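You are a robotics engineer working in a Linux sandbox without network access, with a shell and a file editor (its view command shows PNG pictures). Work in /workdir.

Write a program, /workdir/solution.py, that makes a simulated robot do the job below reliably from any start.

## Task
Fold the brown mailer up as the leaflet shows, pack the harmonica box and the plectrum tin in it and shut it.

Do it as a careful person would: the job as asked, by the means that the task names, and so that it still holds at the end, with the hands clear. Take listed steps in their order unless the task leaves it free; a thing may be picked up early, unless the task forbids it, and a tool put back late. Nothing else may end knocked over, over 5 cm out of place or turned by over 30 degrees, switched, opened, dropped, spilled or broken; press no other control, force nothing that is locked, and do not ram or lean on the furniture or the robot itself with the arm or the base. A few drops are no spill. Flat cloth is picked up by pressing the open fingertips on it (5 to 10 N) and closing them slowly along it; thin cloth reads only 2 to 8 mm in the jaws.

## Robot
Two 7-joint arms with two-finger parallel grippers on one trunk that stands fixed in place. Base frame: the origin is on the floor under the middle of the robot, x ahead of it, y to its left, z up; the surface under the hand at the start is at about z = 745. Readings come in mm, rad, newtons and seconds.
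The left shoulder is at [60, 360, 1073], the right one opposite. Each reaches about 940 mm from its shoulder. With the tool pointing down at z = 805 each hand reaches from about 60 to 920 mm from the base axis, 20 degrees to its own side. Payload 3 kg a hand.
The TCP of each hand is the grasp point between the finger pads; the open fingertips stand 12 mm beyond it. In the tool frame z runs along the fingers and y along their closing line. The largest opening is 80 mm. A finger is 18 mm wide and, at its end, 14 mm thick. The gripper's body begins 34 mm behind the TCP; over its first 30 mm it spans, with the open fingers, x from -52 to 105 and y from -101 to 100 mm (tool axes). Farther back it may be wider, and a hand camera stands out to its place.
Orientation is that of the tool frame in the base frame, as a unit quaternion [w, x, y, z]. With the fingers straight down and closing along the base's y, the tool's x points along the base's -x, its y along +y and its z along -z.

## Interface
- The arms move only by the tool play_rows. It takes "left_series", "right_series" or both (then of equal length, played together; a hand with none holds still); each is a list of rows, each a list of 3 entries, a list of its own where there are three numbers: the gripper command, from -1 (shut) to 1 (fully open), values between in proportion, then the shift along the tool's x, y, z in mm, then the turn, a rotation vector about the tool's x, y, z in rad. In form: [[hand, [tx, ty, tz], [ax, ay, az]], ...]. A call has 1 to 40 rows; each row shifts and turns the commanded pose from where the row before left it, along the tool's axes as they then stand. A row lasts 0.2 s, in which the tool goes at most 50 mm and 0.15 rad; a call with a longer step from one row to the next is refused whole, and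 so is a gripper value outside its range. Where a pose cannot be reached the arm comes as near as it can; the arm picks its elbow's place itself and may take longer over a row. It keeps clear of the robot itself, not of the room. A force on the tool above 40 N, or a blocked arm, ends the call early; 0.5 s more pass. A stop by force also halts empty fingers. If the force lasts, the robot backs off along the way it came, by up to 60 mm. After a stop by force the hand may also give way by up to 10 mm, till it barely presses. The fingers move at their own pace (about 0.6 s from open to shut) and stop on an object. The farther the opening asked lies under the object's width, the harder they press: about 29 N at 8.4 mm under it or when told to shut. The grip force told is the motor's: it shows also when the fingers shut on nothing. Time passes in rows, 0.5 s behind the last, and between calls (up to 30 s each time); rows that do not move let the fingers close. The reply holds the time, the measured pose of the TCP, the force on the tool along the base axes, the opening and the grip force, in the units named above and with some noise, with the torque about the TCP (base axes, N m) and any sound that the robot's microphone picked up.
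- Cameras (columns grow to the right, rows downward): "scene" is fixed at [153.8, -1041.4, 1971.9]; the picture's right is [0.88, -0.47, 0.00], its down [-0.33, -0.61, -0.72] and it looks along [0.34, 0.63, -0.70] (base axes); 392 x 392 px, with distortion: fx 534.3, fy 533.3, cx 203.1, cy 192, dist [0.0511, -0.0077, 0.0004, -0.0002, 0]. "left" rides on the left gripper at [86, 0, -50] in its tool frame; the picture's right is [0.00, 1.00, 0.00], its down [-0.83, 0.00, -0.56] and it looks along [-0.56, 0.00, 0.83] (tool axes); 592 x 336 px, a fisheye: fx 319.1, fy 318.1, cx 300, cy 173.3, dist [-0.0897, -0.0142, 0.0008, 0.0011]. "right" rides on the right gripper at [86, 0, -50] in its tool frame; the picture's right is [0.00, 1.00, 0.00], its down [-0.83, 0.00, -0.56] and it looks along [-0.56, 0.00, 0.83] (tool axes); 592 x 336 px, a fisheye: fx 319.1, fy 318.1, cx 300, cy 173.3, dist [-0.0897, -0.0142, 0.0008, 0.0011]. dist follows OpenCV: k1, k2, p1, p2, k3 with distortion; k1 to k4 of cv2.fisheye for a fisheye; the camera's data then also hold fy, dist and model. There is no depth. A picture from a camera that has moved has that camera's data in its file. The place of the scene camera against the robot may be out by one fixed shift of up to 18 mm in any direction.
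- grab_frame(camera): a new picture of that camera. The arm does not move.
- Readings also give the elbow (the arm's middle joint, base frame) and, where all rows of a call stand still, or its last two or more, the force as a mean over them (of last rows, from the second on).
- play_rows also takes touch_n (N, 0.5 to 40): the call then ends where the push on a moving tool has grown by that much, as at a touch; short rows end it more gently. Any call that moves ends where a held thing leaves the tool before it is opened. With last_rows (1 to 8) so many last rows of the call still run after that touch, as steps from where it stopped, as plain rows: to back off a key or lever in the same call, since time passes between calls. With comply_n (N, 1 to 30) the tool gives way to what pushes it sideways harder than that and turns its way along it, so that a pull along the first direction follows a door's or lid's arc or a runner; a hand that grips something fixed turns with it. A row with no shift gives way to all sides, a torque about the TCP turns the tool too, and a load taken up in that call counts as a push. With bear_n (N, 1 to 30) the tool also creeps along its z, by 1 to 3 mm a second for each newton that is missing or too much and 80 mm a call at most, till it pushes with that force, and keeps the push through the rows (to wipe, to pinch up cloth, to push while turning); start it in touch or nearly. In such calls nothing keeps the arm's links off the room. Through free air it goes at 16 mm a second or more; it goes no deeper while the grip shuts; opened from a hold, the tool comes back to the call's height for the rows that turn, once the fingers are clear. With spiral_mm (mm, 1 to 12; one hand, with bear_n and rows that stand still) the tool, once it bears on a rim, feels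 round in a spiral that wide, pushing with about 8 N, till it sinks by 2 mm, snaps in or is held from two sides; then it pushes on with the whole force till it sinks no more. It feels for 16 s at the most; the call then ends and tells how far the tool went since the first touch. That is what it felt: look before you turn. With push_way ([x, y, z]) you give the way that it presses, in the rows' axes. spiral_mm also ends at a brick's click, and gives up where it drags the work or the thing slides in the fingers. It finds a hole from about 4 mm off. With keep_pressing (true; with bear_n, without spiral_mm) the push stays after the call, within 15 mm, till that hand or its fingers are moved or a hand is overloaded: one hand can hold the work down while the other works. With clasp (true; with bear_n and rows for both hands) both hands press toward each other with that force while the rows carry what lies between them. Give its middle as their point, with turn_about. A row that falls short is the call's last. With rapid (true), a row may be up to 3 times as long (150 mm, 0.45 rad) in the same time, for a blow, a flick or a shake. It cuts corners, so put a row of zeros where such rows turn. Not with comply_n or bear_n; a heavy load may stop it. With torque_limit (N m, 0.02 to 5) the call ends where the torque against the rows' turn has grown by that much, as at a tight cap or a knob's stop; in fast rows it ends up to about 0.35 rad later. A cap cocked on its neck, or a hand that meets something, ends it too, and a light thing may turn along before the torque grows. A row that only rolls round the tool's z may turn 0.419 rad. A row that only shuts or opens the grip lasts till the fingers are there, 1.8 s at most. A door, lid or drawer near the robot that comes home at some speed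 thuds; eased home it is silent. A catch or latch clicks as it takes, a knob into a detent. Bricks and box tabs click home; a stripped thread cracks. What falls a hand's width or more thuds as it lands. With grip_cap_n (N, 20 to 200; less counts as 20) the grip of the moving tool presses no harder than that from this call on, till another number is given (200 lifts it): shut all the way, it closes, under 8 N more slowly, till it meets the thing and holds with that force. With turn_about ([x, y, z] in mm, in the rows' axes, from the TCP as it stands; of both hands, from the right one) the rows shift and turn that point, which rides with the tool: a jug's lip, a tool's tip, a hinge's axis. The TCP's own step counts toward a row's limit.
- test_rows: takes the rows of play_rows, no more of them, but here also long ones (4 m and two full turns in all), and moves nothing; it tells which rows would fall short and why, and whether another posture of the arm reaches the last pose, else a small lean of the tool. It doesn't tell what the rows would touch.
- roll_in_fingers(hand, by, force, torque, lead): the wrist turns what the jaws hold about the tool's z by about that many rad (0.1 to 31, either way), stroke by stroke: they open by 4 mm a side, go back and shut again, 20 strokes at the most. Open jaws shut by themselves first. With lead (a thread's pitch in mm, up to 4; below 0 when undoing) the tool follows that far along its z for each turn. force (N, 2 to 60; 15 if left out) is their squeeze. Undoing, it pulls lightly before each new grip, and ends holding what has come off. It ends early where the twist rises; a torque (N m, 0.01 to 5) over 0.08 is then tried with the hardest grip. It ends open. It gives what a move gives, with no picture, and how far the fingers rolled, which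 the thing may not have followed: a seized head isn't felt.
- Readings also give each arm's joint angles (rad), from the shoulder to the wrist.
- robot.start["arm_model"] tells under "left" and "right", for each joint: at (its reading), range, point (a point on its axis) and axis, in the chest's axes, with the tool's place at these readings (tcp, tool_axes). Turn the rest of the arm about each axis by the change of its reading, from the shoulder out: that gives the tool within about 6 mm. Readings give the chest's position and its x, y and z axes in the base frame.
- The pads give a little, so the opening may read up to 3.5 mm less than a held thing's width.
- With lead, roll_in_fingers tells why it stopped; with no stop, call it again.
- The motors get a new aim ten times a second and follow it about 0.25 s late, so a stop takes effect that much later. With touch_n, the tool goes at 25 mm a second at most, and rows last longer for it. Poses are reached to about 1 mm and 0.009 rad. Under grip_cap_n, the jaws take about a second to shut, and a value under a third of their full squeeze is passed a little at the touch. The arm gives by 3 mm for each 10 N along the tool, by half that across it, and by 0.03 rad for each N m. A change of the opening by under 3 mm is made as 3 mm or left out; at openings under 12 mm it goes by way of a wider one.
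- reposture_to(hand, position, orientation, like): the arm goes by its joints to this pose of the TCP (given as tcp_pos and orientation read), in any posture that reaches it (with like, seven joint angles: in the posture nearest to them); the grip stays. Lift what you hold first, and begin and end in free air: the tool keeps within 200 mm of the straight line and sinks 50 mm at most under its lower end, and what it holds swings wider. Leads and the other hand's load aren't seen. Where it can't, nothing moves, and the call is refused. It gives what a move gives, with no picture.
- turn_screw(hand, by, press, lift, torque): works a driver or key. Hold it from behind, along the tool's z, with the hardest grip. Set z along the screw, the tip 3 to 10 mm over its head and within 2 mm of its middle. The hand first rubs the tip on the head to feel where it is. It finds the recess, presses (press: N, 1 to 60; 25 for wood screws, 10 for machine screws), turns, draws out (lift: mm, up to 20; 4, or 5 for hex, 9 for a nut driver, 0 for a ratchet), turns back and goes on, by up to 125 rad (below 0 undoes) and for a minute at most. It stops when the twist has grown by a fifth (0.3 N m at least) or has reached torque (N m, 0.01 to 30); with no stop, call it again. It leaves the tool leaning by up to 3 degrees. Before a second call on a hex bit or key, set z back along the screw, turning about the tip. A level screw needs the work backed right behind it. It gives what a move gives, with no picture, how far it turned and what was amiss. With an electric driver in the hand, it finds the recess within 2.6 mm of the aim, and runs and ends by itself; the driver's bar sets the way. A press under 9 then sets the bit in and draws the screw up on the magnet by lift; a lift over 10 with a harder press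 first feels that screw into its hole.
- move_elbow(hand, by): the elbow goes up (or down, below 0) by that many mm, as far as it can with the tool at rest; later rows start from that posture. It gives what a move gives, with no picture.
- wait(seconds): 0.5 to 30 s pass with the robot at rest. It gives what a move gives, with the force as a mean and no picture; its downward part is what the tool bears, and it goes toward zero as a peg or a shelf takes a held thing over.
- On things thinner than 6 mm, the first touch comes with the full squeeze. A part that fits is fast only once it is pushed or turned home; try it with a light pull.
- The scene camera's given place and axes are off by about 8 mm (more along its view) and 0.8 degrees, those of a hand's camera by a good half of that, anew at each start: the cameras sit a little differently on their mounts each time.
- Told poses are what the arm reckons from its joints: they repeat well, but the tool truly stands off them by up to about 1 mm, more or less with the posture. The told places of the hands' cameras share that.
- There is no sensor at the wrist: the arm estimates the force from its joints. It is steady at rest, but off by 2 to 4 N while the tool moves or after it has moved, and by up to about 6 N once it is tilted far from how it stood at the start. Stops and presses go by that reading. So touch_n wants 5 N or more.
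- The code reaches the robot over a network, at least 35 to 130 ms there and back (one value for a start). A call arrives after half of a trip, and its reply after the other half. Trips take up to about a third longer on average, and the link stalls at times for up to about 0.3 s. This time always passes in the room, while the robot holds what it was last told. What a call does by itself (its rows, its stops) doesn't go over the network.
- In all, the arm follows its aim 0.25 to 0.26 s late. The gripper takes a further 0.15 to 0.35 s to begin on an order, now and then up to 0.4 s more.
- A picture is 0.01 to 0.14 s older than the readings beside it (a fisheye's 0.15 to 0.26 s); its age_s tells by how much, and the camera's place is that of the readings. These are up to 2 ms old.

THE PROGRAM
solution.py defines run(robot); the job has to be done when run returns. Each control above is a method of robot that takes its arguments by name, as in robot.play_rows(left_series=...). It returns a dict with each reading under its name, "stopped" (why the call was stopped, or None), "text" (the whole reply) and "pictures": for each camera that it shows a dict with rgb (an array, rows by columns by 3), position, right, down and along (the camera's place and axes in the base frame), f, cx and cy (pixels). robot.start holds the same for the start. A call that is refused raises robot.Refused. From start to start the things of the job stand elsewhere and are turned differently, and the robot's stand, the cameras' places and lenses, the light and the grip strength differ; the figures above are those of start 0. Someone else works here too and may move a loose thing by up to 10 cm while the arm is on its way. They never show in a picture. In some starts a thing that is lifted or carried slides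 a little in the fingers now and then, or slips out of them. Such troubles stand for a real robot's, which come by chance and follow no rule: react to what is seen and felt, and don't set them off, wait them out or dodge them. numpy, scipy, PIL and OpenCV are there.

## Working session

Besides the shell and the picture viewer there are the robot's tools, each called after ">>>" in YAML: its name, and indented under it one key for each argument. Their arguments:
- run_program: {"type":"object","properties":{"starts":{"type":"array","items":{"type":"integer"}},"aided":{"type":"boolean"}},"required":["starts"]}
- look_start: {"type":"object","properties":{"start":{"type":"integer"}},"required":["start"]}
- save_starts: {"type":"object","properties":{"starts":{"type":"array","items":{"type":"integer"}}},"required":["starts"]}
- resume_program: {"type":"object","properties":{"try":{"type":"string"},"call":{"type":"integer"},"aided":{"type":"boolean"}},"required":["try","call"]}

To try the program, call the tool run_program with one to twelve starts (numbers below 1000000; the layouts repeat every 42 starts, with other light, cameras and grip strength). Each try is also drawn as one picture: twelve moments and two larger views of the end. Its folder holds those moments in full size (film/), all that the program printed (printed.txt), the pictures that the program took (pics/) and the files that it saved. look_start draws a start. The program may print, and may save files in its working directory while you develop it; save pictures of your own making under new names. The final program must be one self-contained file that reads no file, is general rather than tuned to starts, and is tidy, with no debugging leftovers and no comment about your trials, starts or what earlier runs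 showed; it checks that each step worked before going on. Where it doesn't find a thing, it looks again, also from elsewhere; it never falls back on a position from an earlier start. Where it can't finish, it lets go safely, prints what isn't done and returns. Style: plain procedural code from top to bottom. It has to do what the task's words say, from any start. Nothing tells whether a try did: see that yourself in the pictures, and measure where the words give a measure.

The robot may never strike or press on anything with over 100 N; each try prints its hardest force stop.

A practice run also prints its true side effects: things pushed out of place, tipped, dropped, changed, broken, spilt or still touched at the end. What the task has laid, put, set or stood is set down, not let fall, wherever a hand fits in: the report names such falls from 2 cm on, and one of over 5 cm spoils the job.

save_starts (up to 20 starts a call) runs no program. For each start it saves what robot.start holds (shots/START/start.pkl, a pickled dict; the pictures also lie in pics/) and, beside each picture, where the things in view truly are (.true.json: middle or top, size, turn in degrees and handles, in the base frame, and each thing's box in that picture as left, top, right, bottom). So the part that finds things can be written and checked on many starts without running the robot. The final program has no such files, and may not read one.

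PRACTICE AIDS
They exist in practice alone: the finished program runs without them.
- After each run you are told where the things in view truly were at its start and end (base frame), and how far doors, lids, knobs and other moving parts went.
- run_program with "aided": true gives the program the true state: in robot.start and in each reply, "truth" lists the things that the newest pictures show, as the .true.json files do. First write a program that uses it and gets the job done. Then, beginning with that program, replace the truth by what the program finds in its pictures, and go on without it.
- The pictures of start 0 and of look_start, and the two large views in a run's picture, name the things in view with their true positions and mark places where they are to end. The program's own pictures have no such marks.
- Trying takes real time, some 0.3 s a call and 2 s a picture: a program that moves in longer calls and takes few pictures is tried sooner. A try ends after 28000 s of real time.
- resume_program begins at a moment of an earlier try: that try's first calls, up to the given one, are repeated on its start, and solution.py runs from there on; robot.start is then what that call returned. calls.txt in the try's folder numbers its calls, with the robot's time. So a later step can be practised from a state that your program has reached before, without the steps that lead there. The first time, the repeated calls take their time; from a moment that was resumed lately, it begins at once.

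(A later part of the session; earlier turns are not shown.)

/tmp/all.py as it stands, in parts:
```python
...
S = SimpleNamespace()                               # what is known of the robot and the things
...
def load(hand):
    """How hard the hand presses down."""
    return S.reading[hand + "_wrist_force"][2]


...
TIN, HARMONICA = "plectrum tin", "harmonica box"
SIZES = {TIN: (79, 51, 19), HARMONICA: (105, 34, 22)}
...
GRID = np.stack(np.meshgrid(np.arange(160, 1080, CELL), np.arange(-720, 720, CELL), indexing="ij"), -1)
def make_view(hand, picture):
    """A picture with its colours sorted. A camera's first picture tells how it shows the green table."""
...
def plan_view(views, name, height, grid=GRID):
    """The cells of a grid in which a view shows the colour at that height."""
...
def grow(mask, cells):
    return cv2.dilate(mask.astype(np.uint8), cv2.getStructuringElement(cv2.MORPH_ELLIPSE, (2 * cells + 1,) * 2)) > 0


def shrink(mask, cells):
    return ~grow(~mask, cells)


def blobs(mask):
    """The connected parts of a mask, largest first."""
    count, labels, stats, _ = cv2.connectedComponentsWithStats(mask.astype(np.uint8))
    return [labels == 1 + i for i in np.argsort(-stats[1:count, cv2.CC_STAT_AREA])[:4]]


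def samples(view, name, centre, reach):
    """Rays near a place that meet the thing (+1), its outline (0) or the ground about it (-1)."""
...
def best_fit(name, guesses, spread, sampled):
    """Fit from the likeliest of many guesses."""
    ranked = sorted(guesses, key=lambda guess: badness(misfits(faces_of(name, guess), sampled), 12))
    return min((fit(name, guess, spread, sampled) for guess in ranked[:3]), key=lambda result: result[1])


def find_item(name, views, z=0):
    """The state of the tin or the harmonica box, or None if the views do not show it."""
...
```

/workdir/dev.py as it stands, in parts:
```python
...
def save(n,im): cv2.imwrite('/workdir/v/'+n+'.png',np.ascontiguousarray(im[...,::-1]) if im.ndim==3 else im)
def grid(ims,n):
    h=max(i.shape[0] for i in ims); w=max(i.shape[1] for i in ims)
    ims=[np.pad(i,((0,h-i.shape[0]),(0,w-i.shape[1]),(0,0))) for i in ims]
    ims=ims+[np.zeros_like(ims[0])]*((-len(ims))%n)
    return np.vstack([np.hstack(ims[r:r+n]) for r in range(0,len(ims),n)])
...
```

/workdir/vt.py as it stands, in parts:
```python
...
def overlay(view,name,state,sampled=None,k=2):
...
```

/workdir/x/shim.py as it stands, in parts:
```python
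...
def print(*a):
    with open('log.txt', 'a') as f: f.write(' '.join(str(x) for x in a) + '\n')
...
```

```bash
cd /workdir && cat dry.py; echo ------; cat vt.py; echo -----; cat dev.py; ls runs | tail -20; nproc
```

```text
"""dry.py [layout ...] | place=x,y : kinematic dry run of the final program with stand-in vision"""
import sys,os,glob,traceback; sys.path.insert(0,'/workdir'); os.chdir('/tmp')
from kin import *
import geo
def segd(a,b,c,d):
    t=np.linspace(0,1,6)[:,None]; return np.linalg.norm((a+t*(b-a))[:,None]-(c+t*(d-c))[None],axis=-1).min()
class Fake:
    class Refused(Exception): pass
    def __init__(s):
        s.q={h:MD[h][0].copy() for h in MD}; s.P={h:fk(h,s.q[h])[:2] for h in MD}; s.g={h:80 for h in MD}; s.t=0; s.w={}; s.start=s.rep()
    def rep(s):
        r=dict(time_s=s.t,heard='click, click',stopped=None,text='')
        for h in MD:
            q=Rot.from_matrix(s.P[h][1]).as_quat(); r.update({h+'_tcp_pos':s.P[h][0],h+'_orientation':np.roll(q,1),h+'_wrist_force':[0,0,0],h+'_grip_width':max(3,s.g[h])})
        return r
    def reposture_to(s,hand,position,orientation,like):
        s.P[hand]=(A(position),Rot.from_quat(np.roll(orientation,-1)).as_matrix()); s.q[hand]=ik(hand,*s.P[hand],A(like))[0]; return s.rep()
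    def play_rows(s,**k):
        rows={h:k[h+'_series'] for h in MD if h+'_series' in k}; s.t+=.6
        st=[f for f in traceback.extract_stack()[:-2] if f.filename=='prog']; where='%s%s:%d'%(st[-1].name,'-'*(ns['S'].side<0),st[-1].lineno)
        def rec(kind,v,lim,x=''):
            if v<lim and v<s.w.get((where,kind),(1e9,))[0]: s.w[where,kind]=(v,x,i)
        for i in range(len(next(iter(rows.values())))):
            s.t+=.2
            for h in rows:
                g,d,a=rows[h][i]; assert np.linalg.norm(d)<=50 and np.linalg.norm(a)<=.15 and abs(g)<=1,where
                p,R=s.P[h]; s.P[h]=(p+R@A(d),R@Rot.from_rotvec(a).as_matrix()); s.g[h]=round(40*g+40)
                s.q[h],e=ik(h,*s.P[h],s.q[h],10); rg=MD[h][1]; m=np.minimum(s.q[h]-rg[:,0],rg[:,1]-s.q[h])
                rec(h[0]+'j',m.min(),.08,m.argmin()+1); rec('err',-e,-4,h[0])
            pts={h:fk(h,s.q[h])[2] for h in MD}
            rec('wrists',np.linalg.norm(pts['left'][5]-pts['right'][5]),250); rec('armz',min(pts[h][5][2] for h in MD)-745,130)
            if np.linalg.norm(s.P['left'][0]-s.P['right'][0])<260: rec('hands',geo.handgap(*[(*s.P[h],s.g[h]) for h in MD]),6)
        return s.rep()
src=''.join(open(f).read() for f in sorted(glob.glob('/workdir/p/[0-9]_*.py'))); open('/tmp/all.py','w').write(src)
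L=pickle.load(open('/workdir/layouts.pkl','rb'))
for arg in sys.argv[1:]:
    ns={}; exec(compile(src,'prog','exec'),ns); S=ns['S']; n,*opt=arg.split(','); n,*xy=n.split(':'); T=L[int(n)]; G=ns['GRID']
    g=lambda k:dict(x=T[k]['centre'][0],y=T[k]['centre'][1],yaw=T[k]['yaw'])
    edge,left=pickle.load(open('/workdir/tables.pkl','rb'))[int(n)]
    def survey():
        S.mailer=g('brown mailer'); S.items={k:g(k) for k in ns['SIZES']}; S.edge=edge; S.top=(G[...,0]>edge)&(G[...,1]<left)
        S.clutter=(G[...,0]>edge+480)&(G[...,1]<left-130)&(G[...,1]>left-560)|S.top&(G[...,1]<left-760)
        S.place=dict(x=max(470,np.clip(480,edge+90,edge+160)),y=np.clip(0,left-380,left-300),yaw=-90); S.place.update(zip('xy',map(float,xy))); S.edge=min(edge,S.place['x']-90) if xy else edge; print('##',arg,edge,left,list(S.place.values()))
    def push(start,end,c,f=ns['push_blank']): f(start,end,c); S.mailer=dict(end); print('  push',np.round(list(end.values())),c)
    def park(name,spot,f=ns['park']): print('  park',name,spot); f(name,spot)
    ns.update(push_blank=push,park=park,shoot=lambda h:None,update_items=lambda v:None,find_blank=lambda v:S.mailer,track=lambda v,c:True,find_item=lambda n,v,z=0:dict(S.items[n]),has_item=lambda n:True,
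              bear_down=lambda f:ns['move'](hold=ns['by'](ns['holder'](),(0,0,-7))),look_inside=lambda n,c=[0]:(ns['move'](ns['at']((45,0,200),ns['aim'](0,-12),jaw=80)),c.append(0),(0,30*(len(c)>2),0))[-1])
    ns['STEPS']=((survey,''),(ns['lay_out'],'')) if opt else ((survey,''),)+ns['STEPS'][1:]
    rb=Fake(); ns['run'](rb); print('  %.0fs'%rb.t,'; '.join('%s %s%s=%.2f@%d'%(w,k,x,v,i) for (w,k),(v,x,i) in rb.w.items()))
------
"""offline vision helpers: exec the program parts"""
import sys; sys.path.insert(0,'/workdir')
import pickle, glob, time, dev
for f in sorted(glob.glob('/workdir/p/[123]_*.py')): exec(compile(open(f).read(),f,'exec'))
np.set_printoptions(precision=2,suppress=True,linewidth=150)
L=pickle.load(open('/workdir/layouts.pkl','rb'))
def reset(): S.green={}; S.mount={h:np.zeros(6) for h in HANDS}
def overlay(view,name,state,sampled=None,k=2):
    im=cv2.resize(view['rgb'],None,fx=k,fy=k,interpolation=cv2.INTER_CUBIC)
    if state is not None:
        F=faces_of(name,state).reshape(-1,2,3); t=np.linspace(0,1,8)[None,:,None]; P=F[:,:1]*(1-t)+F[:,1:]*t
        u,v=pixels_of(view,P); cv2.polylines(im,list(np.round(((np.stack([u,v],-1)+.5)*k-.5)*8).astype(np.int32)),False,(255,0,255),1,cv2.LINE_AA,3)
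    if sampled is not None:
        _,rays,lab=sampled; eye,ax=camera(view); u,v=pixels_of(view,eye+rays@ax.T*300)
        for a,b,l in zip(u,v,lab): cv2.circle(im,(int((a+.5)*k),int((b+.5)*k)),1,{1:(255,0,0),0:(255,255,0),-1:(0,0,255)}[l],-1)
    return im
-----
import cv2, numpy as np, pickle, json
def project(c, P):
    P=np.asarray(P,float); d=P-np.asarray(c['position'])
    x=d@np.asarray(c['right']); y=d@np.asarray(c['down']); z=d@np.asarray(c['along'])
    k=c['dist']
    if c['model']=='fisheye':
        r=np.hypot(x,y)+1e-9; t=np.arctan2(r,z); t2=t*t
        s=t*(1+t2*(k[0]+t2*(k[1]+t2*(k[2]+t2*k[3]))))/r
        u=x*s; v=y*s; ok=t<1.2
    else:
        ok=z>1; z=np.maximum(z,1); x=x/z;y=y/z; r2=x*x+y*y; s=1+r2*(k[0]+r2*(k[1]+r2*k[4]))
        u=x*s+2*k[2]*x*y+k[3]*(r2+2*x*x); v=y*s+k[2]*(r2+2*y*y)+2*k[3]*x*y
    return np.stack([np.where(ok,u*c['f']+c['cx'],-1e3),np.where(ok,v*c['fy']+c['cy'],-1e3)],-1)
def ortho(c,o,ex,ey,w,h,interp=cv2.INTER_CUBIC):
    u,v=np.meshgrid(np.arange(w),np.arange(h))
    P=np.asarray(o)+u[...,None]*np.asarray(ex)+v[...,None]*np.asarray(ey)
    m=project(c,P).astype(np.float32)
    return cv2.remap(c['rgb'],m[...,0],m[...,1],interp)
def save(n,im): cv2.imwrite('/workdir/v/'+n+'.png',np.ascontiguousarray(im[...,::-1]) if im.ndim==3 else im)
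def grid(ims,n):
    h=max(i.shape[0] for i in ims); w=max(i.shape[1] for i in ims)
    ims=[np.pad(i,((0,h-i.shape[0]),(0,w-i.shape[1]),(0,0))) for i in ims]
    ims=ims+[np.zeros_like(ims[0])]*((-len(ims))%n)
    return np.vstack([np.hstack(ims[r:r+n]) for r in range(0,len(ims),n)])
def loadpic(path):
    c=json.load(open(path[:-4]+'.json')); c['rgb']=cv2.imread(path)[...,::-1].copy(); return c
038_start198
039_start198
040_start198
041_start53
041_start56
041_start64
041_start69
041_start70
041_start81
042_start106
042_start110
042_start123
042_start72
042_start86
042_start95
043_start106
044_start106
045_start106
046_start106
047_start86
2
```

```bash
cd /workdir && ./lg 042_start72 | cut -c1-200; ./lg 042_start110 | cut -c1-200; ./lg 042_start123 | cut -c1-200;  ./lg 042_start95 | cut -c1-200
```

```text
== /workdir/runs/042_start72
#### step 0 survey from call 0
      blank [468.   5. -92.] 0.9,-1.4,-0.4
      edge 281 place [470, 60, -90] 0.8,-0.2,-0.2
6 6s survey M-6,-31,0 y-2 t0
#### step 1 fold_end_walls from call 6
      item plec 0.9,-0.3,-0.0 true [643.0, -279.0, 754.0] 0
11 17s     pick plec |r w50.3 M-6,-31,0 y-2 t0
12 20s     carry |r w50.3 M-6,-31,0 y-2 t0
15 25s   park plec M-6,-31,0 y-2 t0
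      blank [468.   5. -92.] 1.1,-0.5,-0.2
      item harm 1.7,0.3,-0.6 true [598.0, 214.0, 756.0] 0
23 39s     pick- harm |l w33.1 M-1,0,0 y-2 t0
24 44s     carry- |l w33.1 M-1,0,0 y-2 t0
   !! call 25 ['stopped in row 4 (left hand): the force on the tool changed by as much as was asked; the commanded pose now li']
27 49s   park- harm M-1,0,0 y-2 t0
      blank [469.   5. -92.] 1.5,-0.4,-0.2
      push to [359.  60. -90.] (1, 1)
      blank [359.  59. -90.] 0.8,0.0,-0.1
44 87s start_back_wall > B=22 M-4,-1,0 y0 t0
      seen ok 1.0,0.2,-0.3 tip -0/0
58 116s fold_front_wall > F=62
      seen ok 1.2,0.1,-0.5 F 61/62; tip -0/0
64 127s hold_flap |l F0,-2,14 e0,0,5
69 143s fold_back_wall |l F-2,-2,14 e0,0,5 > B=71 L=7
      seen ok 1.0,-0.8,0.3 B 72/71
#### step 2 fold_ears from call 71
75 164s fold_back_ear |l F-1,-2,15 e0,0,5 > B=57 rbe=89
      seen ok 1.8,-1.2,-0.5 B 58/57; rbe 53/89
81 178s fold_front_ear |l F0,-1,14 e0,1,5 > F=55 rfe=78
      seen ok 1.2,-0.1,-0.2 F 54/55; rfe 39/78
86 190s hold_flap- |l F0,0,14 e0,1,5 |r F2,-4,19 e0,0,5
91 211s fold_back_ear- |r F3,-4,19 e0,0,5 > B=53 lbe=89
      seen ok 1.0,-0.9,-0.2 B 54/54; lbe 86/89
97 225s fold_front_ear- |r F3,-2,19 e0,0,6 > lfe=80
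      seen ok 2.3,-0.3,-0.5 F 54/54; lfe 85/80
#### step 3 fold_side_walls from call 99
103 240s hold_leaning_front |l w2.7 |r F3,-1,18 e0,1,6 > F=81
108 256s straighten_walls |l F1,1,9 w2.7 > F=91 B=84
      seen ok 2.1,0.5,-0.1 B 86/84
115 270s raise_side_wall |l F-2,2,7 w2.7 > B=71 lbe=86 rfe=89 ro=84 rt=7 ri=6
120 280s FAILED the inner wall is jammed |l F4,1,5 w2.7 |r F-15,-1,18 e-7,-2,9 w31.6 > ro=90 rt=31 ri=112
roll_inner_wall:1093 < fold_side_wall:1117 < fold_side_walls:1310 < run:1466


== /workdir/runs/042_start110
#### step 0 survey from call 0
      blank [ 426.  161. -104.] 1.5,-0.1,0.3
      edge 280 place [470, 40, -90] 1.7,-0.4,0.5
6 6s survey M-162,-73,0 y-14 t0
#### step 1 fold_end_walls from call 6
      item plec None true [655.0, -123.0, 754.0] 0
      item plec 2.8,-2.0,0.8 true [655.0, -123.0, 754.0] 0
10 12s       seek plec M-162,-73,0 y-14 t0
      item plec None true [655.0, -123.0, 754.0] 0
      item plec 2.7,-2.3,0.2 true [655.0, -123.0, 754.0] 0
14 17s       seek plec M-162,-73,0 y-14 t0
      item plec None true [655.0, -123.0, 754.0] 0
      item plec 3.8,-2.5,0.2 true [655.0, -123.0, 754.0] 0
18 22s       seek plec M-162,-73,0 y-14 t0
      item plec None true [655.0, -123.0, 754.0] 0
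      item plec 3.1,-1.6,1.2 true [655.0, -123.0, 754.0] 0
22 28s       seek plec M-162,-73,0 y-14 t0
      item plec None true [655.0, -123.0, 754.0] 0
      item plec 3.0,-2.3,0.1 true [655.0, -123.0, 754.0] 0
26 32s       seek plec M-162,-73,0 y-14 t0
      item plec None true [655.0, -123.0, 754.0] 0
      item plec 3.3,-2.1,0.1 true [655.0, -123.0, 754.0] 0
30 38s       seek plec M-162,-73,0 y-14 t0
Trouble with the back: the plectrum tin cannot be picked up
36 48s back_off M-162,-73,0 y-14 t0
      seen ok 1.7,-0.2,0.4 B 1/-0; tip 0/0
      item plec None true [655.0, -123.0, 754.0] 0
      item plec 1.6,-3.9,0.5 true [655.0, -123.0, 754.0] 0
43 56s       seek plec
      item plec None true [655.0, -123.0, 754.0] 0
      item plec 1.6,-4.0,0.5 true [655.0, -123.0, 754.0] 0
47 62s       seek plec
      item plec None true [655.0, -123.0, 754.0] 0
      item plec 1.8,-3.8,0.5 true [655.0, -123.0, 754.0] 0
51 67s       seek plec
      item plec None true [655.0, -123.0, 754.0] 0
      item plec 2.0,-4.3,0.3 true [655.0, -123.0, 754.0] 0
55 73s       seek plec
      item plec None true [655.0, -123.0, 754.0] 0
      item plec 1.4,-3.7,0.0 true [655.0, -123.0, 754.0] 0
59 78s       seek plec
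      item plec None true [655.0, -123.0, 754.0] 0
      item plec 1.9,-4.2,0.4 true [655.0, -123.0, 754.0] 0
63 84s       seek plec
Trouble with the back: the plectrum tin cannot be picked up
69 95s back_off
      seen ok 1.0,-0.9,0.4 B 0/-0; tip -0/0
      item plec None true [655.0, -123.0, 754.0] 0
      item plec 1.6,-3.7,0.2 true [655.0, -123.0, 754.0] 0
76 103s       seek plec
      item plec None true [655.0, -123.0, 754.0] 0
      item plec 1.9,-4.3,0.4 true [655.0, -123.0, 754.0] 0
80 108s       seek plec
      item plec None true [655.0, -123.0, 754.0] 0
      item plec 1.6,-3.5,0.4 true [655.0, -123.0, 754.0] 0
84 114s       seek plec
      item plec None true [655.0, -123.0, 754.0] 0
      item plec 1.7,-3.6,-0.0 true [655.0, -123.0, 754.0] 0
88 120s       seek plec
      item plec None true [655.0, -123.0, 754.0] 0
      item plec 1.7,-4.0,0.5 true [655.0, -123.0, 754.0] 0
92 125s       seek plec
      item plec None true [655.0, -123.0, 754.0] 0
      item plec 2.1,-4.1,0.4 true [655.0, -123.0, 754.0] 0
96 130s       seek plec
Trouble with the back: the plectrum tin cannot be picked up
102 141s back_off
      seen ok 1.0,-0.9,0.4 B 1/-0; tip -0/0
105 144s FAILED the back does not stay folded
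fold:869 < fold_end_walls:1285 < run:1466


== /workdir/runs/042_start123
#### step 0 survey from call 0
      blank [ 442. -114.  -89.] 1.3,-0.3,0.2
      edge 280 place [470, -70, -90] -0.6,-0.3,0.1
6 6s survey M113,-58,0 y1 t0
#### step 1 fold_end_walls from call 6
      item plec -2.0,1.1,-0.4 true [765.0, -233.0, 754.0] 0
11 17s     pick plec |r w50.4 M113,-58,0 y1 t0
12 21s     carry |r w50.4 M113,-58,0 y1 t0
15 25s   park plec M113,-58,0 y1 t0
      blank [ 442. -113.  -89.] -0.2,-0.2,0.1
   !! call 19 ['right hand : row 11 (row 11:  meet the other arm; short by 19.0 mm and 0.017 rad)']
Trouble with the back: a move was cut short: out of reach
25 45s back_off
      seen ok -0.2,-0.5,0.1 tip -0/0
   !! call 29 ['right hand : row 10 (row 10:  meet the other arm; short by 4.0 mm and 0.0 rad)', 'stopped in row 11 (right hand): the force on the tool passed its limit at 40 N ']
Trouble with the back: a move was cut short: stopped in row 11 (right hand): the force on the tool passed its limit at 40 N (the readings are from after the stop) (hand on the other arm); the commande
35 62s back_off
      seen ok -0.0,-0.5,0.1 tip -1/0
   !! call 39 ['right hand : row 10 (row 10:  meet the other arm; short by 4.0 mm and 0.0 rad)']
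Trouble with the back: a move was cut short: out of reach
   !! call 42 ['stopped in row 3 (right hand): the force on the tool passed its limit at 40 N ']
45 77s back_off
      seen ok -0.0,-0.7,0.1 tip -1/0
48 80s FAILED the back does not stay folded
fold:869 < fold_end_walls:1285 < run:1466


== /workdir/runs/042_start95
#### step 0 survey from call 0
      blank [596.  87. 131.] -0.0,0.4,0.4
      edge 329 place [479, 50, -90] 0.7,0.3,0.4
6 6s survey M-87,96,0 y-139 t0
#### step 1 fold_end_walls from call 6
      item plec 1.7,-0.2,0.5 true [701.0, -198.0, 754.0] 0
11 19s     pick plec |r w50.4 M-87,96,0 y-139 t0
   !! call 12 ['stopped in row 12 (right hand): the held thing left the tool; the commanded pose is now the measured one']
14 25s     carry M-87,96,0 y-139 t0
14 25s   park plec M-87,96,0 y-139 t0
      blank [596.  87. 131.] 0.3,-0.0,0.4
      item plec 0.9,-0.4,0.3 true [679.0, -226.0, 754.0] 0
22 37s     pick plec |r w50.4 M0,1,0 y-139 t0
23 40s     carry |r w50.4 M0,1,0 y-139 t0
26 45s   park plec M0,1,0 y-139 t0
      blank [596.  87. 131.] 0.4,0.2,0.4
      push to [535.  65. 181.] (-1, 1)
      blank [ 535.   66. -179.] -0.2,0.5,0.1
   !! call 38 ['stopped in row 5 (left hand): the force on the tool passed its limit at 40 N ']
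Trouble with the back: a move was cut short: stopped in row 5 (left hand): the force on the tool passed its limit at 40 N (the readings are from after the stop); the commanded pose is now the measured
44 80s back_off M0,0,1 y2 t0
   !! call 45 ['stopped in row 8 (left hand): the force on the tool passed its limit at 57 N ']
45 85s FAILED a move was cut short: stopped in row 8 (left hand): the force on the tool passed its limit at 57 N (the readings are from after the stop) (hand on the other arm); the commanded pose is n
move:173 < shoot_both:539 < look:836 < fold:866 < fold_end_walls:1285 < run:1466
```

```bash
cd /workdir && cat > /tmp/a.py <<'E'
import sys; sys.path.insert(0,'/workdir')
from vt import *
V=pickle.load(open('/workdir/runs/042_start110/views.pkl','rb')); st=pickle.load(open('/workdir/runs/042_start110/states.pkl','rb'))[1]
vars(S).update(st)
v=V[4]; S.green=v['green']; S.mount=v['mount']; view=make_view(v['hand'],v['pic'])
print(v['call'],v['items'])
t=v['truth']['plectrum tin']; print(t)
name=TIN; length,width,height=SIZES[name]
pv=plan_view([view],name,height)
print(pv.sum(),(pv&S.top).sum())
for blob in blobs(shrink(grow(pv&S.top,2),3)):
    x,y=GRID[blob].mean(0); print(x,y,blob.sum()*16/(length*width))
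    g=[dict(x=x,y=y,z=0,yaw=yaw) for yaw in range(0,180,15)]
    sm=[samples(view,name,(x,y),85)]
    s,m=best_fit(name,g,dict(x=30,y=30,yaw=30),sm); print(s,m,[(sm[0][2]==k).sum() for k in (1,0,-1)])
    im=overlay(view,name,s,sm[0])
mk=np.zeros_like(view['rgb']); mk[view['masks'][TIN]]=(255,0,0); mk[view['masks']['table']]=(0,200,0); mk[view['masks']['mailer']]=(200,150,50)
dev.save('a',dev.grid([im,np.hstack([view['rgb'],mk])],1))
E
python3 /tmp/a.py
```

```text
8 {'plectrum tin': {'x': np.float64(653.4729762444564), 'y': np.float64(-124.20551807293567), 'z': 0, 'yaw': np.float64(74.22766466776565)}, 'harmonica box': {'x': np.float64(584.7443484957467), 'y': np.float64(327.74825802074366), 'z': 0, 'yaw': np.float64(0.41511645069841335)}}
{'name': 'plectrum tin', 'centre': [655.0, -123.0, 754.0], 'size': [79.0, 51.0, 19.0], 'yaw': -106.0, 'tilt': 0, 'foot_top_z': [745.0, 764.0]}
96 96
659.578947368421 -153.05263157894737 0.07545296599652519
{'x': np.float64(652.4434445802927), 'y': np.float64(-124.99308197997033), 'z': 0, 'yaw': np.float64(74.07737113562915)} 0.01818181818181818 [np.int64(150), np.int64(345), np.int64(300)]
676.6666666666666 -100.0 0.023827252419955324
{'x': np.float64(654.5446752637789), 'y': np.float64(-117.61343537023795), 'z': 0, 'yaw': np.float64(74.07722466011933)} 0.298989898989899 [np.int64(150), np.int64(345), np.int64(300)]
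675.0 -118.0 0.015884834946636884
{'x': np.float64(669.8961839992459), 'y': np.float64(-115.93770465347242), 'z': 0, 'yaw': np.float64(163.43489118705793)} 0.6424242424242425 [np.int64(150), np.int64(345), np.int64(300)]
624.0 -150.0 0.007942417473318442
{'x': np.float64(635.033962938838), 'y': np.float64(-134.1953907546901), 'z': 0, 'yaw': np.float64(164.3806759639163)} 0.4383838383838384 [np.int64(150), np.int64(345), np.int64(300)]
```

View /workdir/v/a.png

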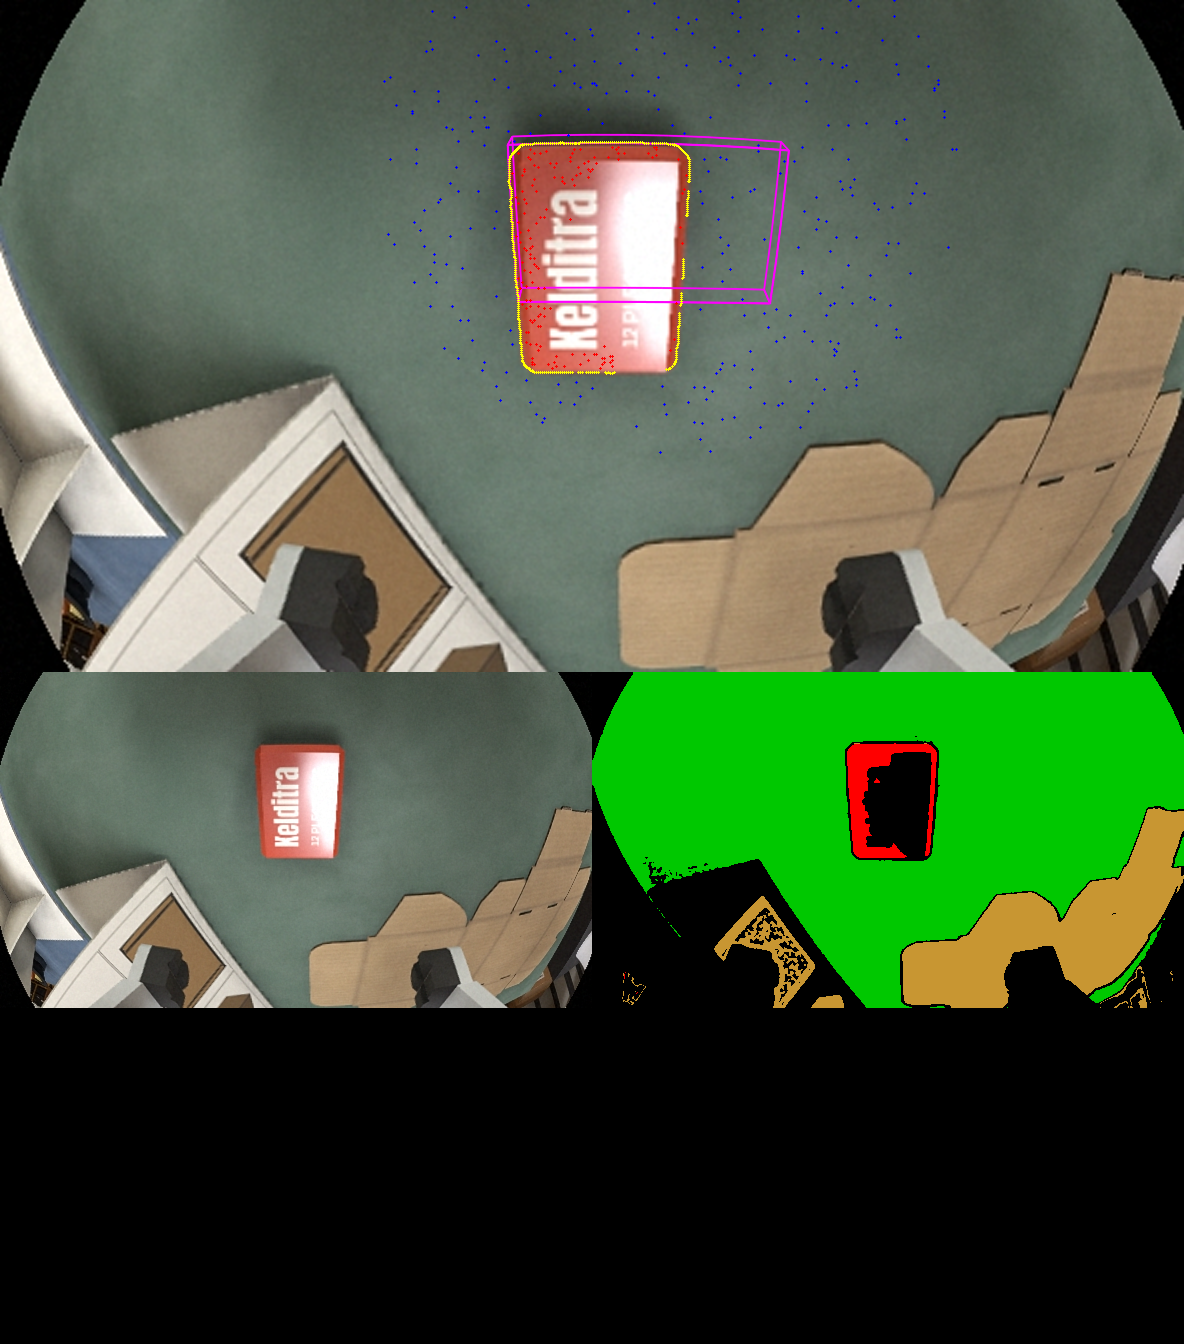

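```bash
cd /workdir && ./lg 042_start86 | cut -c1-160 | head -30; cat > /tmp/a.py <<'E'
import sys; sys.path.insert(0,'/workdir')
from vt import *
ims=[]
for r in ('86','106','72'):
  V=pickle.load(open('/workdir/runs/042_start%s/views.pkl'%r,'rb')); st=pickle.load(open('/workdir/runs/042_start%s/states.pkl'%r,'rb'))[1]
  vars(S).update(st)
  for v in V:
    p=v['pic']
    if p['position'][2]>745+210 or 'harmonica box' not in v['truth']: continue
    t=v['truth']['harmonica box']
    if np.hypot(*(np.array(t['centre'][:2])-p['position'][:2]))>120: continue
    S.green=v['green']; S.mount=v['mount']; view=make_view(v['hand'],p)
    s=find_item(HARMONICA,[view]); print(r,v['call'],s,t)
    sm=samples(view,HARMONICA,(s['x'],s['y']),85)
    im=overlay(view,HARMONICA,s,sm); ims.append(im[0:500,340:840])
dev.save('a',dev.grid(ims,3))
E
python3 /tmp/a.py
```

```text
== /workdir/runs/042_start86
#### step 0 survey from call 0
      blank [569. -18. -81.] 0.3,1.7,-0.5
      edge 430 place [520, 0, -90] -0.1,0.3,0.0
6 7s survey M18,67,0 y9 t0
#### step 1 fold_end_walls from call 6
      item plec 0.1,-0.8,0.7 true [887.0, -199.0, 754.0] 0
11 18s     pick plec |r w50.4 M18,67,0 y9 t0
12 21s     carry |r w50.4 M18,67,0 y9 t0
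15 25s   park plec M18,67,0 y9 t0
      blank [568. -18. -81.] 0.1,0.5,0.1
      item harm -9.0,-0.3,-0.1 true [798.0, 248.0, 756.0] 0
23 41s     pick- harm |l w33.0 M0,0,0 y9 t0
24 46s     carry- |l w33.0 M0,0,0 y9 t0
27 51s   park- harm M0,0,0 y9 t0
      blank [567. -18. -81.] 0.2,0.4,0.1
      push to [508.   0. -90.] (1, 1)
      blank [509.  -1. -90.] 0.1,0.6,0.2
45 90s start_back_wall > B=23
      seen ok 0.1,-0.1,0.1 tip -1/0
59 122s fold_front_wall > F=64 M15,-41,0 y0 t0
      seen ok 0.6,0.9,-0.2 tip -1/0
65 136s hold_flap |l F0,-1,17 e0,0,6 > F=59
   !! call 70 ['stopped in row 5 (left hand): the force on the tool passed its limit at 56 N ']
Trouble with the back: a move was cut short: stopped in row 5 (left hand): the force on the tool passed its limit at 56 N (the readings are from after the stop)
73 155s back_off |l e0,0,6 > B=71 L=6 lo=-9 lt=-13 li=-14 M-73,-176,-87 y-35 t37
      seen ok -26.1,53.4,21.3 B 67/71; lo 2/-9; lt -1/-13; li -1/-14; tip 0/37
#### step 2 fold_ears from call 75
76 158s FAILED it found no way there; nothing moved |l e0,0,6 M0,11,-87 y0 t37
_answer:53 < call:67 < call:1411 < reposture:189 < stand_by:854 < sweep_ear:991 < fold_back_ear:1000 < fold:861 < fold_ears:1299 < run:1466
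106 8 {'x': np.float64(793.53869965729), 'y': np.float64(161.93679917826404), 'z': 0, 'yaw': np.float64(38.183087651639795)} {'name': 'harmonica box', 'centre': [794.0, 163.0, 756.0], 'size': [105.0, 34.0, 22.0], 'yaw': 38.0, 'tilt': 0, 'foot_top_z': [745.0, 767.0]}
72 20 {'x': np.float64(597.6954451914953), 'y': np.float64(212.33109809505456), 'z': 0, 'yaw': np.float64(67.44352803880592)} {'name': 'harmonica box', 'centre': [598.0, 214.0, 756.0], 'size': [105.0, 34.0, 22.0], 'yaw': -112.0, 'tilt': 0, 'foot_top_z': [745.0, 767.0]}
```

View /workdir/v/a.png

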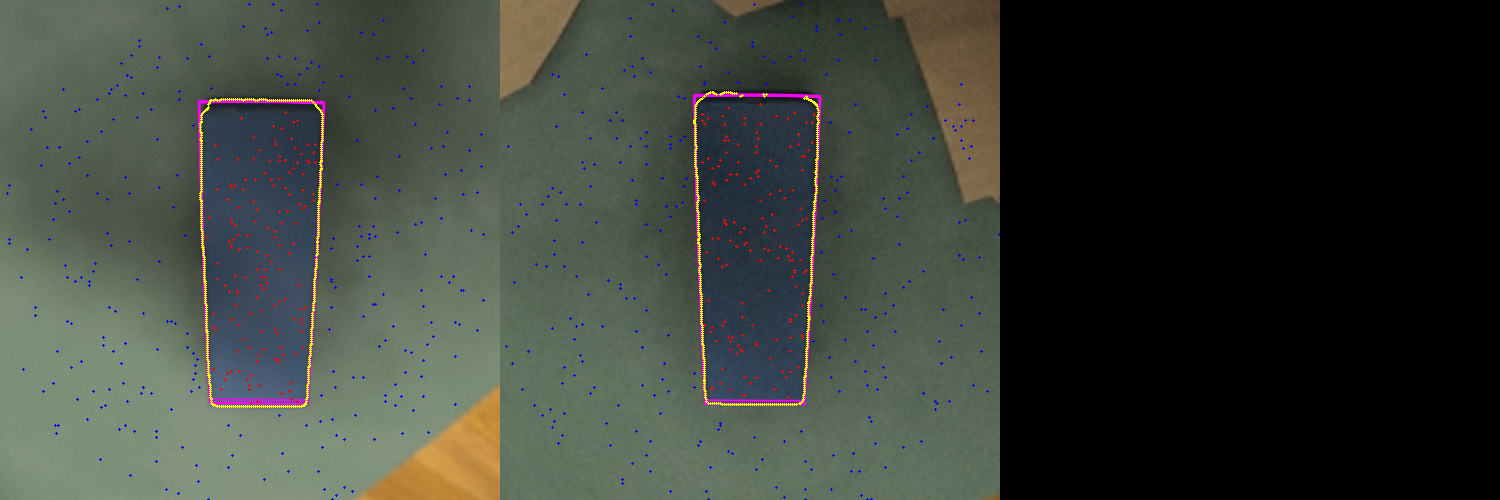

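```bash
cd /workdir && cat > /tmp/a.py <<'E'
import sys; sys.path.insert(0,'/workdir')
from vt import *
r='86'
V=pickle.load(open('/workdir/runs/042_start%s/views.pkl'%r,'rb')); st=pickle.load(open('/workdir/runs/042_start%s/states.pkl'%r,'rb'))[1]
vars(S).update(st)
for v in V:
    if v['call']!=20: continue
    p=v['pic']; S.green=v['green']; S.mount=v['mount']; view=make_view(v['hand'],p)
    s=find_item(HARMONICA,[view]); print(r,v['call'],s,v['truth']['harmonica box'],p['position'],S.green)
    sm=samples(view,HARMONICA,(s['x'],s['y']),85)
    im=overlay(view,HARMONICA,s,sm)
    mk=np.zeros_like(view['rgb']); mk[view['masks'][HARMONICA]]=(0,0,255); mk[view['masks']['table']]=(0,200,0); mk[view['masks']['mailer']]=(200,150,50)
    dev.save('a',np.hstack([im[0:500,340:840],cv2.resize(mk,None,fx=2,fy=2)[0:500,340:840]]))
E
python3 /tmp/a.py
```

```text
86 20 {'x': np.float64(794.204160544682), 'y': np.float64(239.85730122850674), 'z': 0, 'yaw': np.float64(62.89871371687662)} {'name': 'harmonica box', 'centre': [798.0, 248.0, 756.0], 'size': [105.0, 34.0, 22.0], 'yaw': 63.0, 'tilt': 0, 'foot_top_z': [745.0, 767.0]} [738.8 137.3 912.9] {'left': array([-0.14,  0.14], dtype=float32), 'right': array([-0.11,  0.16], dtype=float32)}
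```

View /workdir/v/a.png

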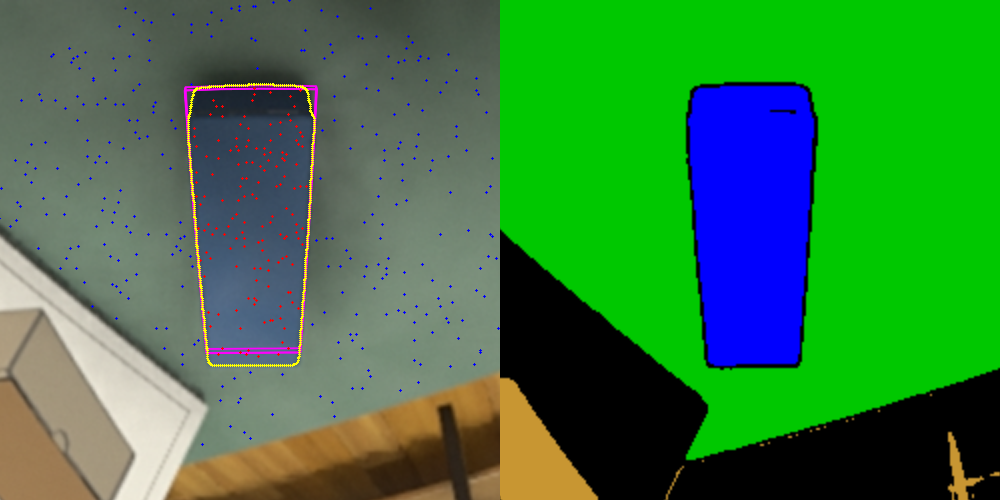

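```bash
cd /workdir && ls runs | sed -n '25,70p' | tr '\n' ' '; for r in 032 ; do ./lg ${r}_start | cut -c1-210 | head -70; done
```

```text
015_start72 016_start198 016_start30 016_start72 017_start198 018_start198 018_start30 018_start72 019_start198 020_start198 021_start198 022_start198 023_start198 024_start198 025_start198 026_start198 027_start198 028_start198 029_start198 030_start198 031_start198 032_start198 033_start198 034_start198 035_start198 036_start198 037_start198 038_start198 039_start198 040_start198 041_start53 041_start56 041_start64 041_start69 041_start70 041_start81 042_start106 042_start110 042_start123 042_start72 042_start86 042_start95 043_start106 044_start106 045_start106 046_start106 == /workdir/runs/032_start198
0 117s behind |l F0,-1,0 > F=52 B=59 rfe=87 rbe=83
1 120s ear 60 |l F-2,0,0 > B=79 lbe=59
2 122s ear 120 |l F-1,-1,0 > B=68 lbe=122 L=6
3 124s ear 176 |l F0,-2,1 elb296,-166 > B=55 lbe=172
4 130s ear off |l F0,0,0 elb346,-166 > lbe=89
#### end ear_b -1 t=129.5 F=52 B=55 rfe=87 lbe=89 rbe=83 L=6
5 132s before |l F0,-1,0 elb264,-166 > 
6 135s ear 60 |l F-1,-2,1 elb322,-164 > F=69 lfe=56
7 136s ear 120 |l F-1,-1,1 elb292,-164 > F=56 lfe=124
8 138s ear 150 |l F0,-1,0 elb261,-164 > F=54 lfe=154
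9 141s ear off |l F0,-1,0 elb335,-164 > lfe=78
#### end ear_f -1 t=141.0 F=54 B=55 lfe=78 rfe=87 lbe=89 rbe=83 L=6
   home left [ 0.  -0.1  0.2  2.6  0.   0.7  0.2] [  97.1  343.  1397.1] 1.8s
10 148s at F |l F0,-2,1 elb261,-163 > F=76
11 149s r34 |l F-2,-1,1 elb259,-163 > 
12 150s r32 |l F0,-2,1 elb260,-163 > 
13 151s r30 |l F0,-3,4 elb259,-163 > 
14 153s grip |l F0,2,2 w2.9 elb258,-163 > F=81
   home right [ 0.  -0.1  0.2  2.7  0.   0.6  0.2] [ 105.  -344.1 1396. ] 2.9s
15 166s B up |r F2,1,1 > B=90
16 167s F92 |l F0,-1,4 w2.9 > F=91
17 171s B off |r F-1,0,0 > B=84
#### end hold_f 1 t=171.3 F=91 B=84 lfe=78 rfe=87 lbe=89 rbe=83 L=6 T=1
18 173s tilt |l F1,-3,7 w2.9 |r F1,0,1 > lo=14 M-3,0,22 y-1 t14
19 174s under |r F1,1,1 >  M-3,0,22 y-1 t14
20 176s down |l F0,-1,7 w2.9 > lo=1 ro=15 rt=8 ri=7
21 178s up 45 |r F1,0,1 > ro=37
22 180s up 90 |r F1,1,1 > rfe=89 rbe=88 ro=85 rt=7 ri=6
#### end roll_up 1 t=179.9 F=91 B=83 lfe=78 rfe=89 lbe=89 rbe=88 ro=85 rt=7 ri=6 L=6 T=1
23 183s over 45 |r F2,1,3 > rbe=90 ro=90 rt=28 ri=14
24 185s over 90 |r F1,1,3 > rt=71 ri=12
25 186s over 120 |r F1,-1,3 > rt=83 ri=31
26 188s over 135 |r F0,1,2 elb272,-237 > rt=88 ri=43
27 189s close 34 |r F-1,0,1 elb272,-229 > rt=90 ri=56
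28 190s close 26 |r F1,1,1 elb272,-230 > ri=64
29 192s close 18 |r F-1,-1,0 w20.2 elb272,-233 > rt=89 ri=75
30 194s pinch |r F-1,-2,3 w15.8 elb271,-236 > rt=78 ri=92 M2,0,1 y0 t0
31 195s ease |r F-1,-1,2 w16.1 elb271,-232 > 
32 197s palm 24 |r F1,-1,8 e-1,0,4 w16.1 elb272,-232 > 
33 198s palm 22 |r F-2,-2,9 e-1,0,5 w16.3 elb271,-231 > 
34 199s palm 20 |r F-2,-2,10 e-1,0,5 w16.6 elb271,-231 > 
35 201s pinch |r F3,-2,11 e1,0,5 w9.4 elb272,-231 > rt=70 ri=110
36 202s open |r F0,0,0 elb271,-231 > 
37 205s off |r F-1,0,0 > 
38 207s F free |l F-1,-1,1 > F=82
#### end roll_over 1 t=207.1 F=82 B=83 lfe=78 rfe=90 lbe=89 rbe=90 ro=90 rt=70 ri=109 L=6 T=1
```

```bash
cd /workdir && ./rc 042_start72 99 120 | cut -c1-200; ls x; cat geo.py
```

```text
frame [472.  65. 745.] -90.0
101 237s l(-60,-60,27)w10 r(197,-2,5)w70 F2,-2,19 M0,1,1 y-90 t0 lbe=89 rbe=89 lfe=79 rfe=78 F=76 B=54 L=6
102 238s l(-60,-60,21)w10 r(197,-2,5)w70 F3,-2,19 M0,1,2 y-90 t0 
103 240s l(-60,-58,22)w3 r(197,-2,5)w70 F3,-2,18 M0,1,2 y-90 t0 F=81
104 244s l(-59,-58,22)w3 r(282,-3,150)w70 M1,0,2 y-91 t0 
106 251s l(-59,-58,22)w3 r(38,48,240)w80 M1,0,2 y-91 t0 B=90
107 253s l(-60,-56,22)w3 F1,2,9 r(38,48,240)w80 M0,-1,2 y-91 t0 F=91
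108 256s l(-60,-56,22)w3 F1,1,9 r(263,-4,180)w80 M0,-1,2 y-91 t0 B=84
109 259s l(-60,-56,22)w3 F1,1,8 r(192,-33,250)w80 M0,-1,2 y-91 t0 
112 265s l(-66,-55,28)w3 r(242,-9,32)w0 M-2,0,24 y-91 t15 lo=15 B=72
113 266s l(-66,-55,28)w3 r(215,-8,23)w0 M-2,0,24 y-91 t15 ro=-2
114 268s l(-60,-55,22)w3 F-4,1,7 r(215,-8,23)w0 M0,0,2 y-91 t0 ri=8 lbe=87 rt=8 ro=11 lo=1
115 270s l(-60,-55,22)w3 F-2,2,7 r(103,-6,111)w0 M0,0,2 y-90 t0 ro=84 rfe=89
116 272s l(-60,-55,22)w3 F-2,1,7 r(123,-4,99)w46 M0,0,2 y-91 t0 ri=5 rt=5
117 275s l(-60,-55,22)w3 F-2,1,6 r(70,1,37)w42 F0,-1,8 M0,0,1 y-90 t0 ri=95 rbe=92 rt=39 ro=90
118 277s l(-60,-56,22)w3 F-1,1,6 r(72,0,36)w36 F-5,1,12 M0,0,1 y-90 t0 ri=107 rbe=89 rt=33
119 279s l(-59,-55,22)w3 r(75,0,36)w32 F-9,1,17 M1,0,1 y-91 t0 ri=112
120 280s l(-58,-56,22)w3 F4,1,5 r(76,-1,36)w32 F-15,-1,18 M2,-1,1 y-91 t0 
e.py
e1.py
e2.py
e3.py
e4.py
e5.py
lib0.py
lib1.py
run.py
s1.py
s2.py
s3.py
shim.py
survey.py
"""offline geometry: blank model, hand model, clearances, drawing"""
import numpy as np, cv2
from scipy.spatial.transform import Rotation as Rot
A=lambda x: np.array(x,float)
def rx(a): return Rot.from_euler('x',a,degrees=True).as_matrix()
def ry(a): return Rot.from_euler('y',a,degrees=True).as_matrix()
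def rz(a): return Rot.from_euler('z',a,degrees=True).as_matrix()
def cs(a): return np.cos(np.radians(a)),np.sin(np.radians(a))
def ori(az,pitch=0,roll=0): return rz(az)@np.diag([1.,-1,-1])@ry(-pitch)@rx(roll)
def rect(x0,x1,y0,y1): return [(x0,y0),(x1,y0),(x1,y1),(x0,y1)]
ear=[(85,59.5),(133,59.5),(136,62.5),(136,101),(112,116),(85,116)]
wing=[(77+d,122+46*(d/53)**2) for d in np.linspace(0,53,7)]+[(130,203),(77,222)]
tuck=[(-72,229.5),(72,229.5)]+[(52+20*cs(a)[0],266+20*cs(a)[1]) for a in (0,30,60,90)]+[(-52+20*cs(a)[0],266+20*cs(a)[1]) for a in (90,120,150,180)]
# name: parent, hinge point, axis, outline
PAN={'floor':(None,None,None,rect(-88,88,-56.5,56.5)),
 'F':('floor',(0,-56.5),(-1,0),rect(-85,85,-119,-56.5)),'B':('floor',(0,56.5),(1,0),rect(-85,85,56.5,120)),
 'L':('B',(0,120),(1,0),rect(-77,77,120,229.5)),'T':('L',(0,229.5),(1,0),tuck)}
for n,s in (('r',1),('l',-1)):
    m=lambda P,t=1:[(s*x,t*y) for x,y in P]
    PAN[n+'fe']=('F',(85*s,0),(0,-s),m(ear,-1)); PAN[n+'be']=('B',(85*s,0),(0,-s),m(ear)); PAN[n+'w']=('L',(77*s,0),(0,-s),m(wing))
    PAN[n+'o']=('floor',(88*s,0),(0,-s),m(rect(88,151.5,-58,58))); PAN[n+'t']=(n+'o',(151.5*s,0),(0,-s),m(rect(151.5,158,-53,53)))
    PAN[n+'i']=(n+'t',(158*s,0),(0,-s),m([(158,-53),(218.3,-50),(218.3,50),(158,53)]))
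def poses(ang):
    T={}
    for n,(par,h,ax,_) in PAN.items():
        if par is None: T[n]=(np.eye(3),A([0,0,1.5])); continue
        Q=Rot.from_rotvec(A([*ax,0])*np.radians(ang.get(n,0))).as_matrix(); h=A([*h,0]); R,t=T[par]
        T[n]=(R@Q,t+R@(h-Q@h))
    return T
def pt(ang,n,x,y,z=0): R,t=poses(ang)[n]; return R@A([x,y,z])+t
def hexa(x,y0,y1,z,x2=None,y02=None,y12=None):
    a=[(x[0],y0,z[0]),(x[1],y0,z[0]),(x[1],y1,z[0]),(x[0],y1,z[0])]
    x2=x2 or x; y02=y0 if y02 is None else y02; y12=y1 if y12 is None else y12
    return A(a+[(x2[0],y02,z[1]),(x2[1],y02,z[1]),(x2[1],y12,z[1]),(x2[0],y12,z[1])])
FACES=[(0,1,2,3),(4,5,6,7),(0,1,5,4),(1,2,6,5),(2,3,7,6),(3,0,4,7)]
def parts(g):
    h=g/2; P={}
    for n,s in (('+',1),('-',-1)):
        P['tip'+n]=hexa((-8.8,8.8),s*h,s*(h+13.2),(12,-6))
        P['fl'+n]=hexa((-8.8,8.8),s*h,s*(h+14),(-6,-20),(-10.5,10.5),s*h,s*(h+26))
        P['ba'+n]=hexa((-10.5,10.5),s*h,s*(h+26),(-20,-34))
    P['body']=hexa((-22,22),-100,100,(-34,-48),(-29,29)); P['body2']=hexa((-29,29),-101,101,(-48,-100)); P['box']=hexa((-52,-28),-17,17,(-40,-85))
    P['cam']=hexa((75,105),-22,22,(-40,-75)); P['brk']=hexa((28,85),-15,15,(-60,-100))
    P['wr']=hexa((-40,40),-40,40,(-100,-150)); P['wr2']=hexa((-48,48),-48,48,(-150,-260))
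    return P
_c={}
def cloud(g):
    g=round(g,1)
    if g not in _c:
        out={}
        for n,V in parts(g).items():
            pts=[]; st=2 if n[:2] in('ti','fl','ba') else 4
            for f in FACES:
                a,b,c,d=V[list(f)]; u=np.linspace(0,1,int(np.linalg.norm(b-a)/st)+2)[:,None,None]; v=np.linspace(0,1,int(np.linalg.norm(d-a)/st)+2)[None,:,None]
                pts.append(((a*(1-u)+b*u)*(1-v)+(d*(1-u)+c*u)*v).reshape(-1,3))
            out[n]=np.vstack(pts)
        _c[g]=out
    return _c[g]
def H(p,R,tip=(0,0,12),g=80): return (A(p)-R@A(tip),R,g)
def polyd(P,poly):
    poly=A(poly); a=poly; b=np.roll(poly,-1,0); e=b-a; d=P[:,None]-a
    t=np.clip((d*e).sum(-1)/(e*e).sum(-1),0,1); dist=np.linalg.norm(d-t[...,None]*e,axis=-1).min(1)
    cr=e[:,0]*d[...,1]-e[:,1]*d[...,0]
    return np.where((cr>=0).all(1)|(cr<=0).all(1),0,dist)
def clear(hand,ang,lim=8,other=None):
    p,R,g=hand; T=poses(ang); out={}
    for n,C in cloud(g).items():
        C=C@R.T+p
        if C[:,2].min()<lim: out[n,'table']=C[:,2].min()
        for k,(Q,t) in T.items():
            L=(C-t)@Q; poly=A(PAN[k][3]); lo,hi=poly.min(0)-lim,poly.max(0)+lim
            L=L[(np.abs(L[:,2])<lim+1.5)&(L[:,0]>lo[0])&(L[:,0]<hi[0])&(L[:,1]>lo[1])&(L[:,1]<hi[1])]
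            if len(L):
                d2=polyd(L[:,:2],poly); dz=np.abs(L[:,2])-1.5
                d=np.where(d2>0,np.hypot(d2,np.maximum(dz,0)),dz).min()
                if d<lim: out[n,k]=d
    return out
def handgap(h1,h2):
    from scipy.spatial import cKDTree
    C=[np.vstack(list(cloud(g).values()))[::3]@R.T+p for p,R,g in (h1,h2)]
    return cKDTree(C[0]).query(C[1])[0].min()
def show(tag,hand,ang,lim=8,other=None):
    c=clear(hand,ang,lim); s=' '.join('%s/%s=%.0f'%(*k,v) for k,v in sorted(c.items(),key=lambda x:x[1]))
    if other is not None: s+=' | gap %.0f'%handgap(hand,other)
    print(tag,s)
def draw(hands,ang,az=-60,el=25,sc=1.0,size=(380,330),c=(20,20,90)):
    V=rz(-az-90); V=rx(el-90)@V
    polys=[]
    for k,(Q,t) in poses(ang).items():
        poly=A(PAN[k][3]); m=poly.mean(0)
        for a,b in zip(poly,np.roll(poly,-1,0)):
            for w0,w1 in ((0,.5),(.5,1)):
                tri=A([m+(a-m)*w0,m+(a-m)*w1,m+(b-m)*w1,m+(b-m)*w0]); polys.append((np.c_[tri,np.zeros(4)]@Q.T+t,(215,170,110),[1] if w1==1 else [],Q[:,2]))
    for (p,R,g),col in zip(hands,((120,160,255),(120,220,140))):
        for n,Vv in parts(g).items():
            Vv=Vv@R.T+p
            for f in FACES:
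                q=Vv[list(f)]; nn=np.cross(q[1]-q[0],q[3]-q[0]); polys.append((q,col,[0,1,2,3],nn/np.linalg.norm(nn)))
    im=np.full((size[1],size[0],3),255,np.uint8); zb=np.full(im.shape[:2],-1e9); yy,xx=np.mgrid[:size[1],:size[0]]
    for q,col,ed,nn in polys:
        s=(q-A(c))@V.T; uv=np.c_[size[0]/2+s[:,0]*sc,size[1]/2-s[:,1]*sc]; n=V@nn
        m=np.zeros(im.shape[:2],np.uint8); cv2.fillPoly(m,[np.round(uv).astype(np.int32)],1)
        for e in ed: cv2.line(m,tuple(np.round(uv[e]).astype(int)),tuple(np.round(uv[(e+1)%4]).astype(int)),2)
        z=np.full(zb.shape,s[:,2].mean()) if abs(n[2])<.05 else s[0,2]-(n[0]*((xx-size[0]/2)/sc-s[0,0])+n[1]*((size[1]/2-yy)/sc-s[0,1]))/n[2]
        z=np.clip(z,s[:,2].min(),s[:,2].max())+(m==2)*1.5
        k=(m>0)&(z>zb); zb[k]=z[k]; im[k]=A(col)*(.55+.45*abs(n@A([.3,.6,.74]))); im[k&(m==2)]=40
    return im
```

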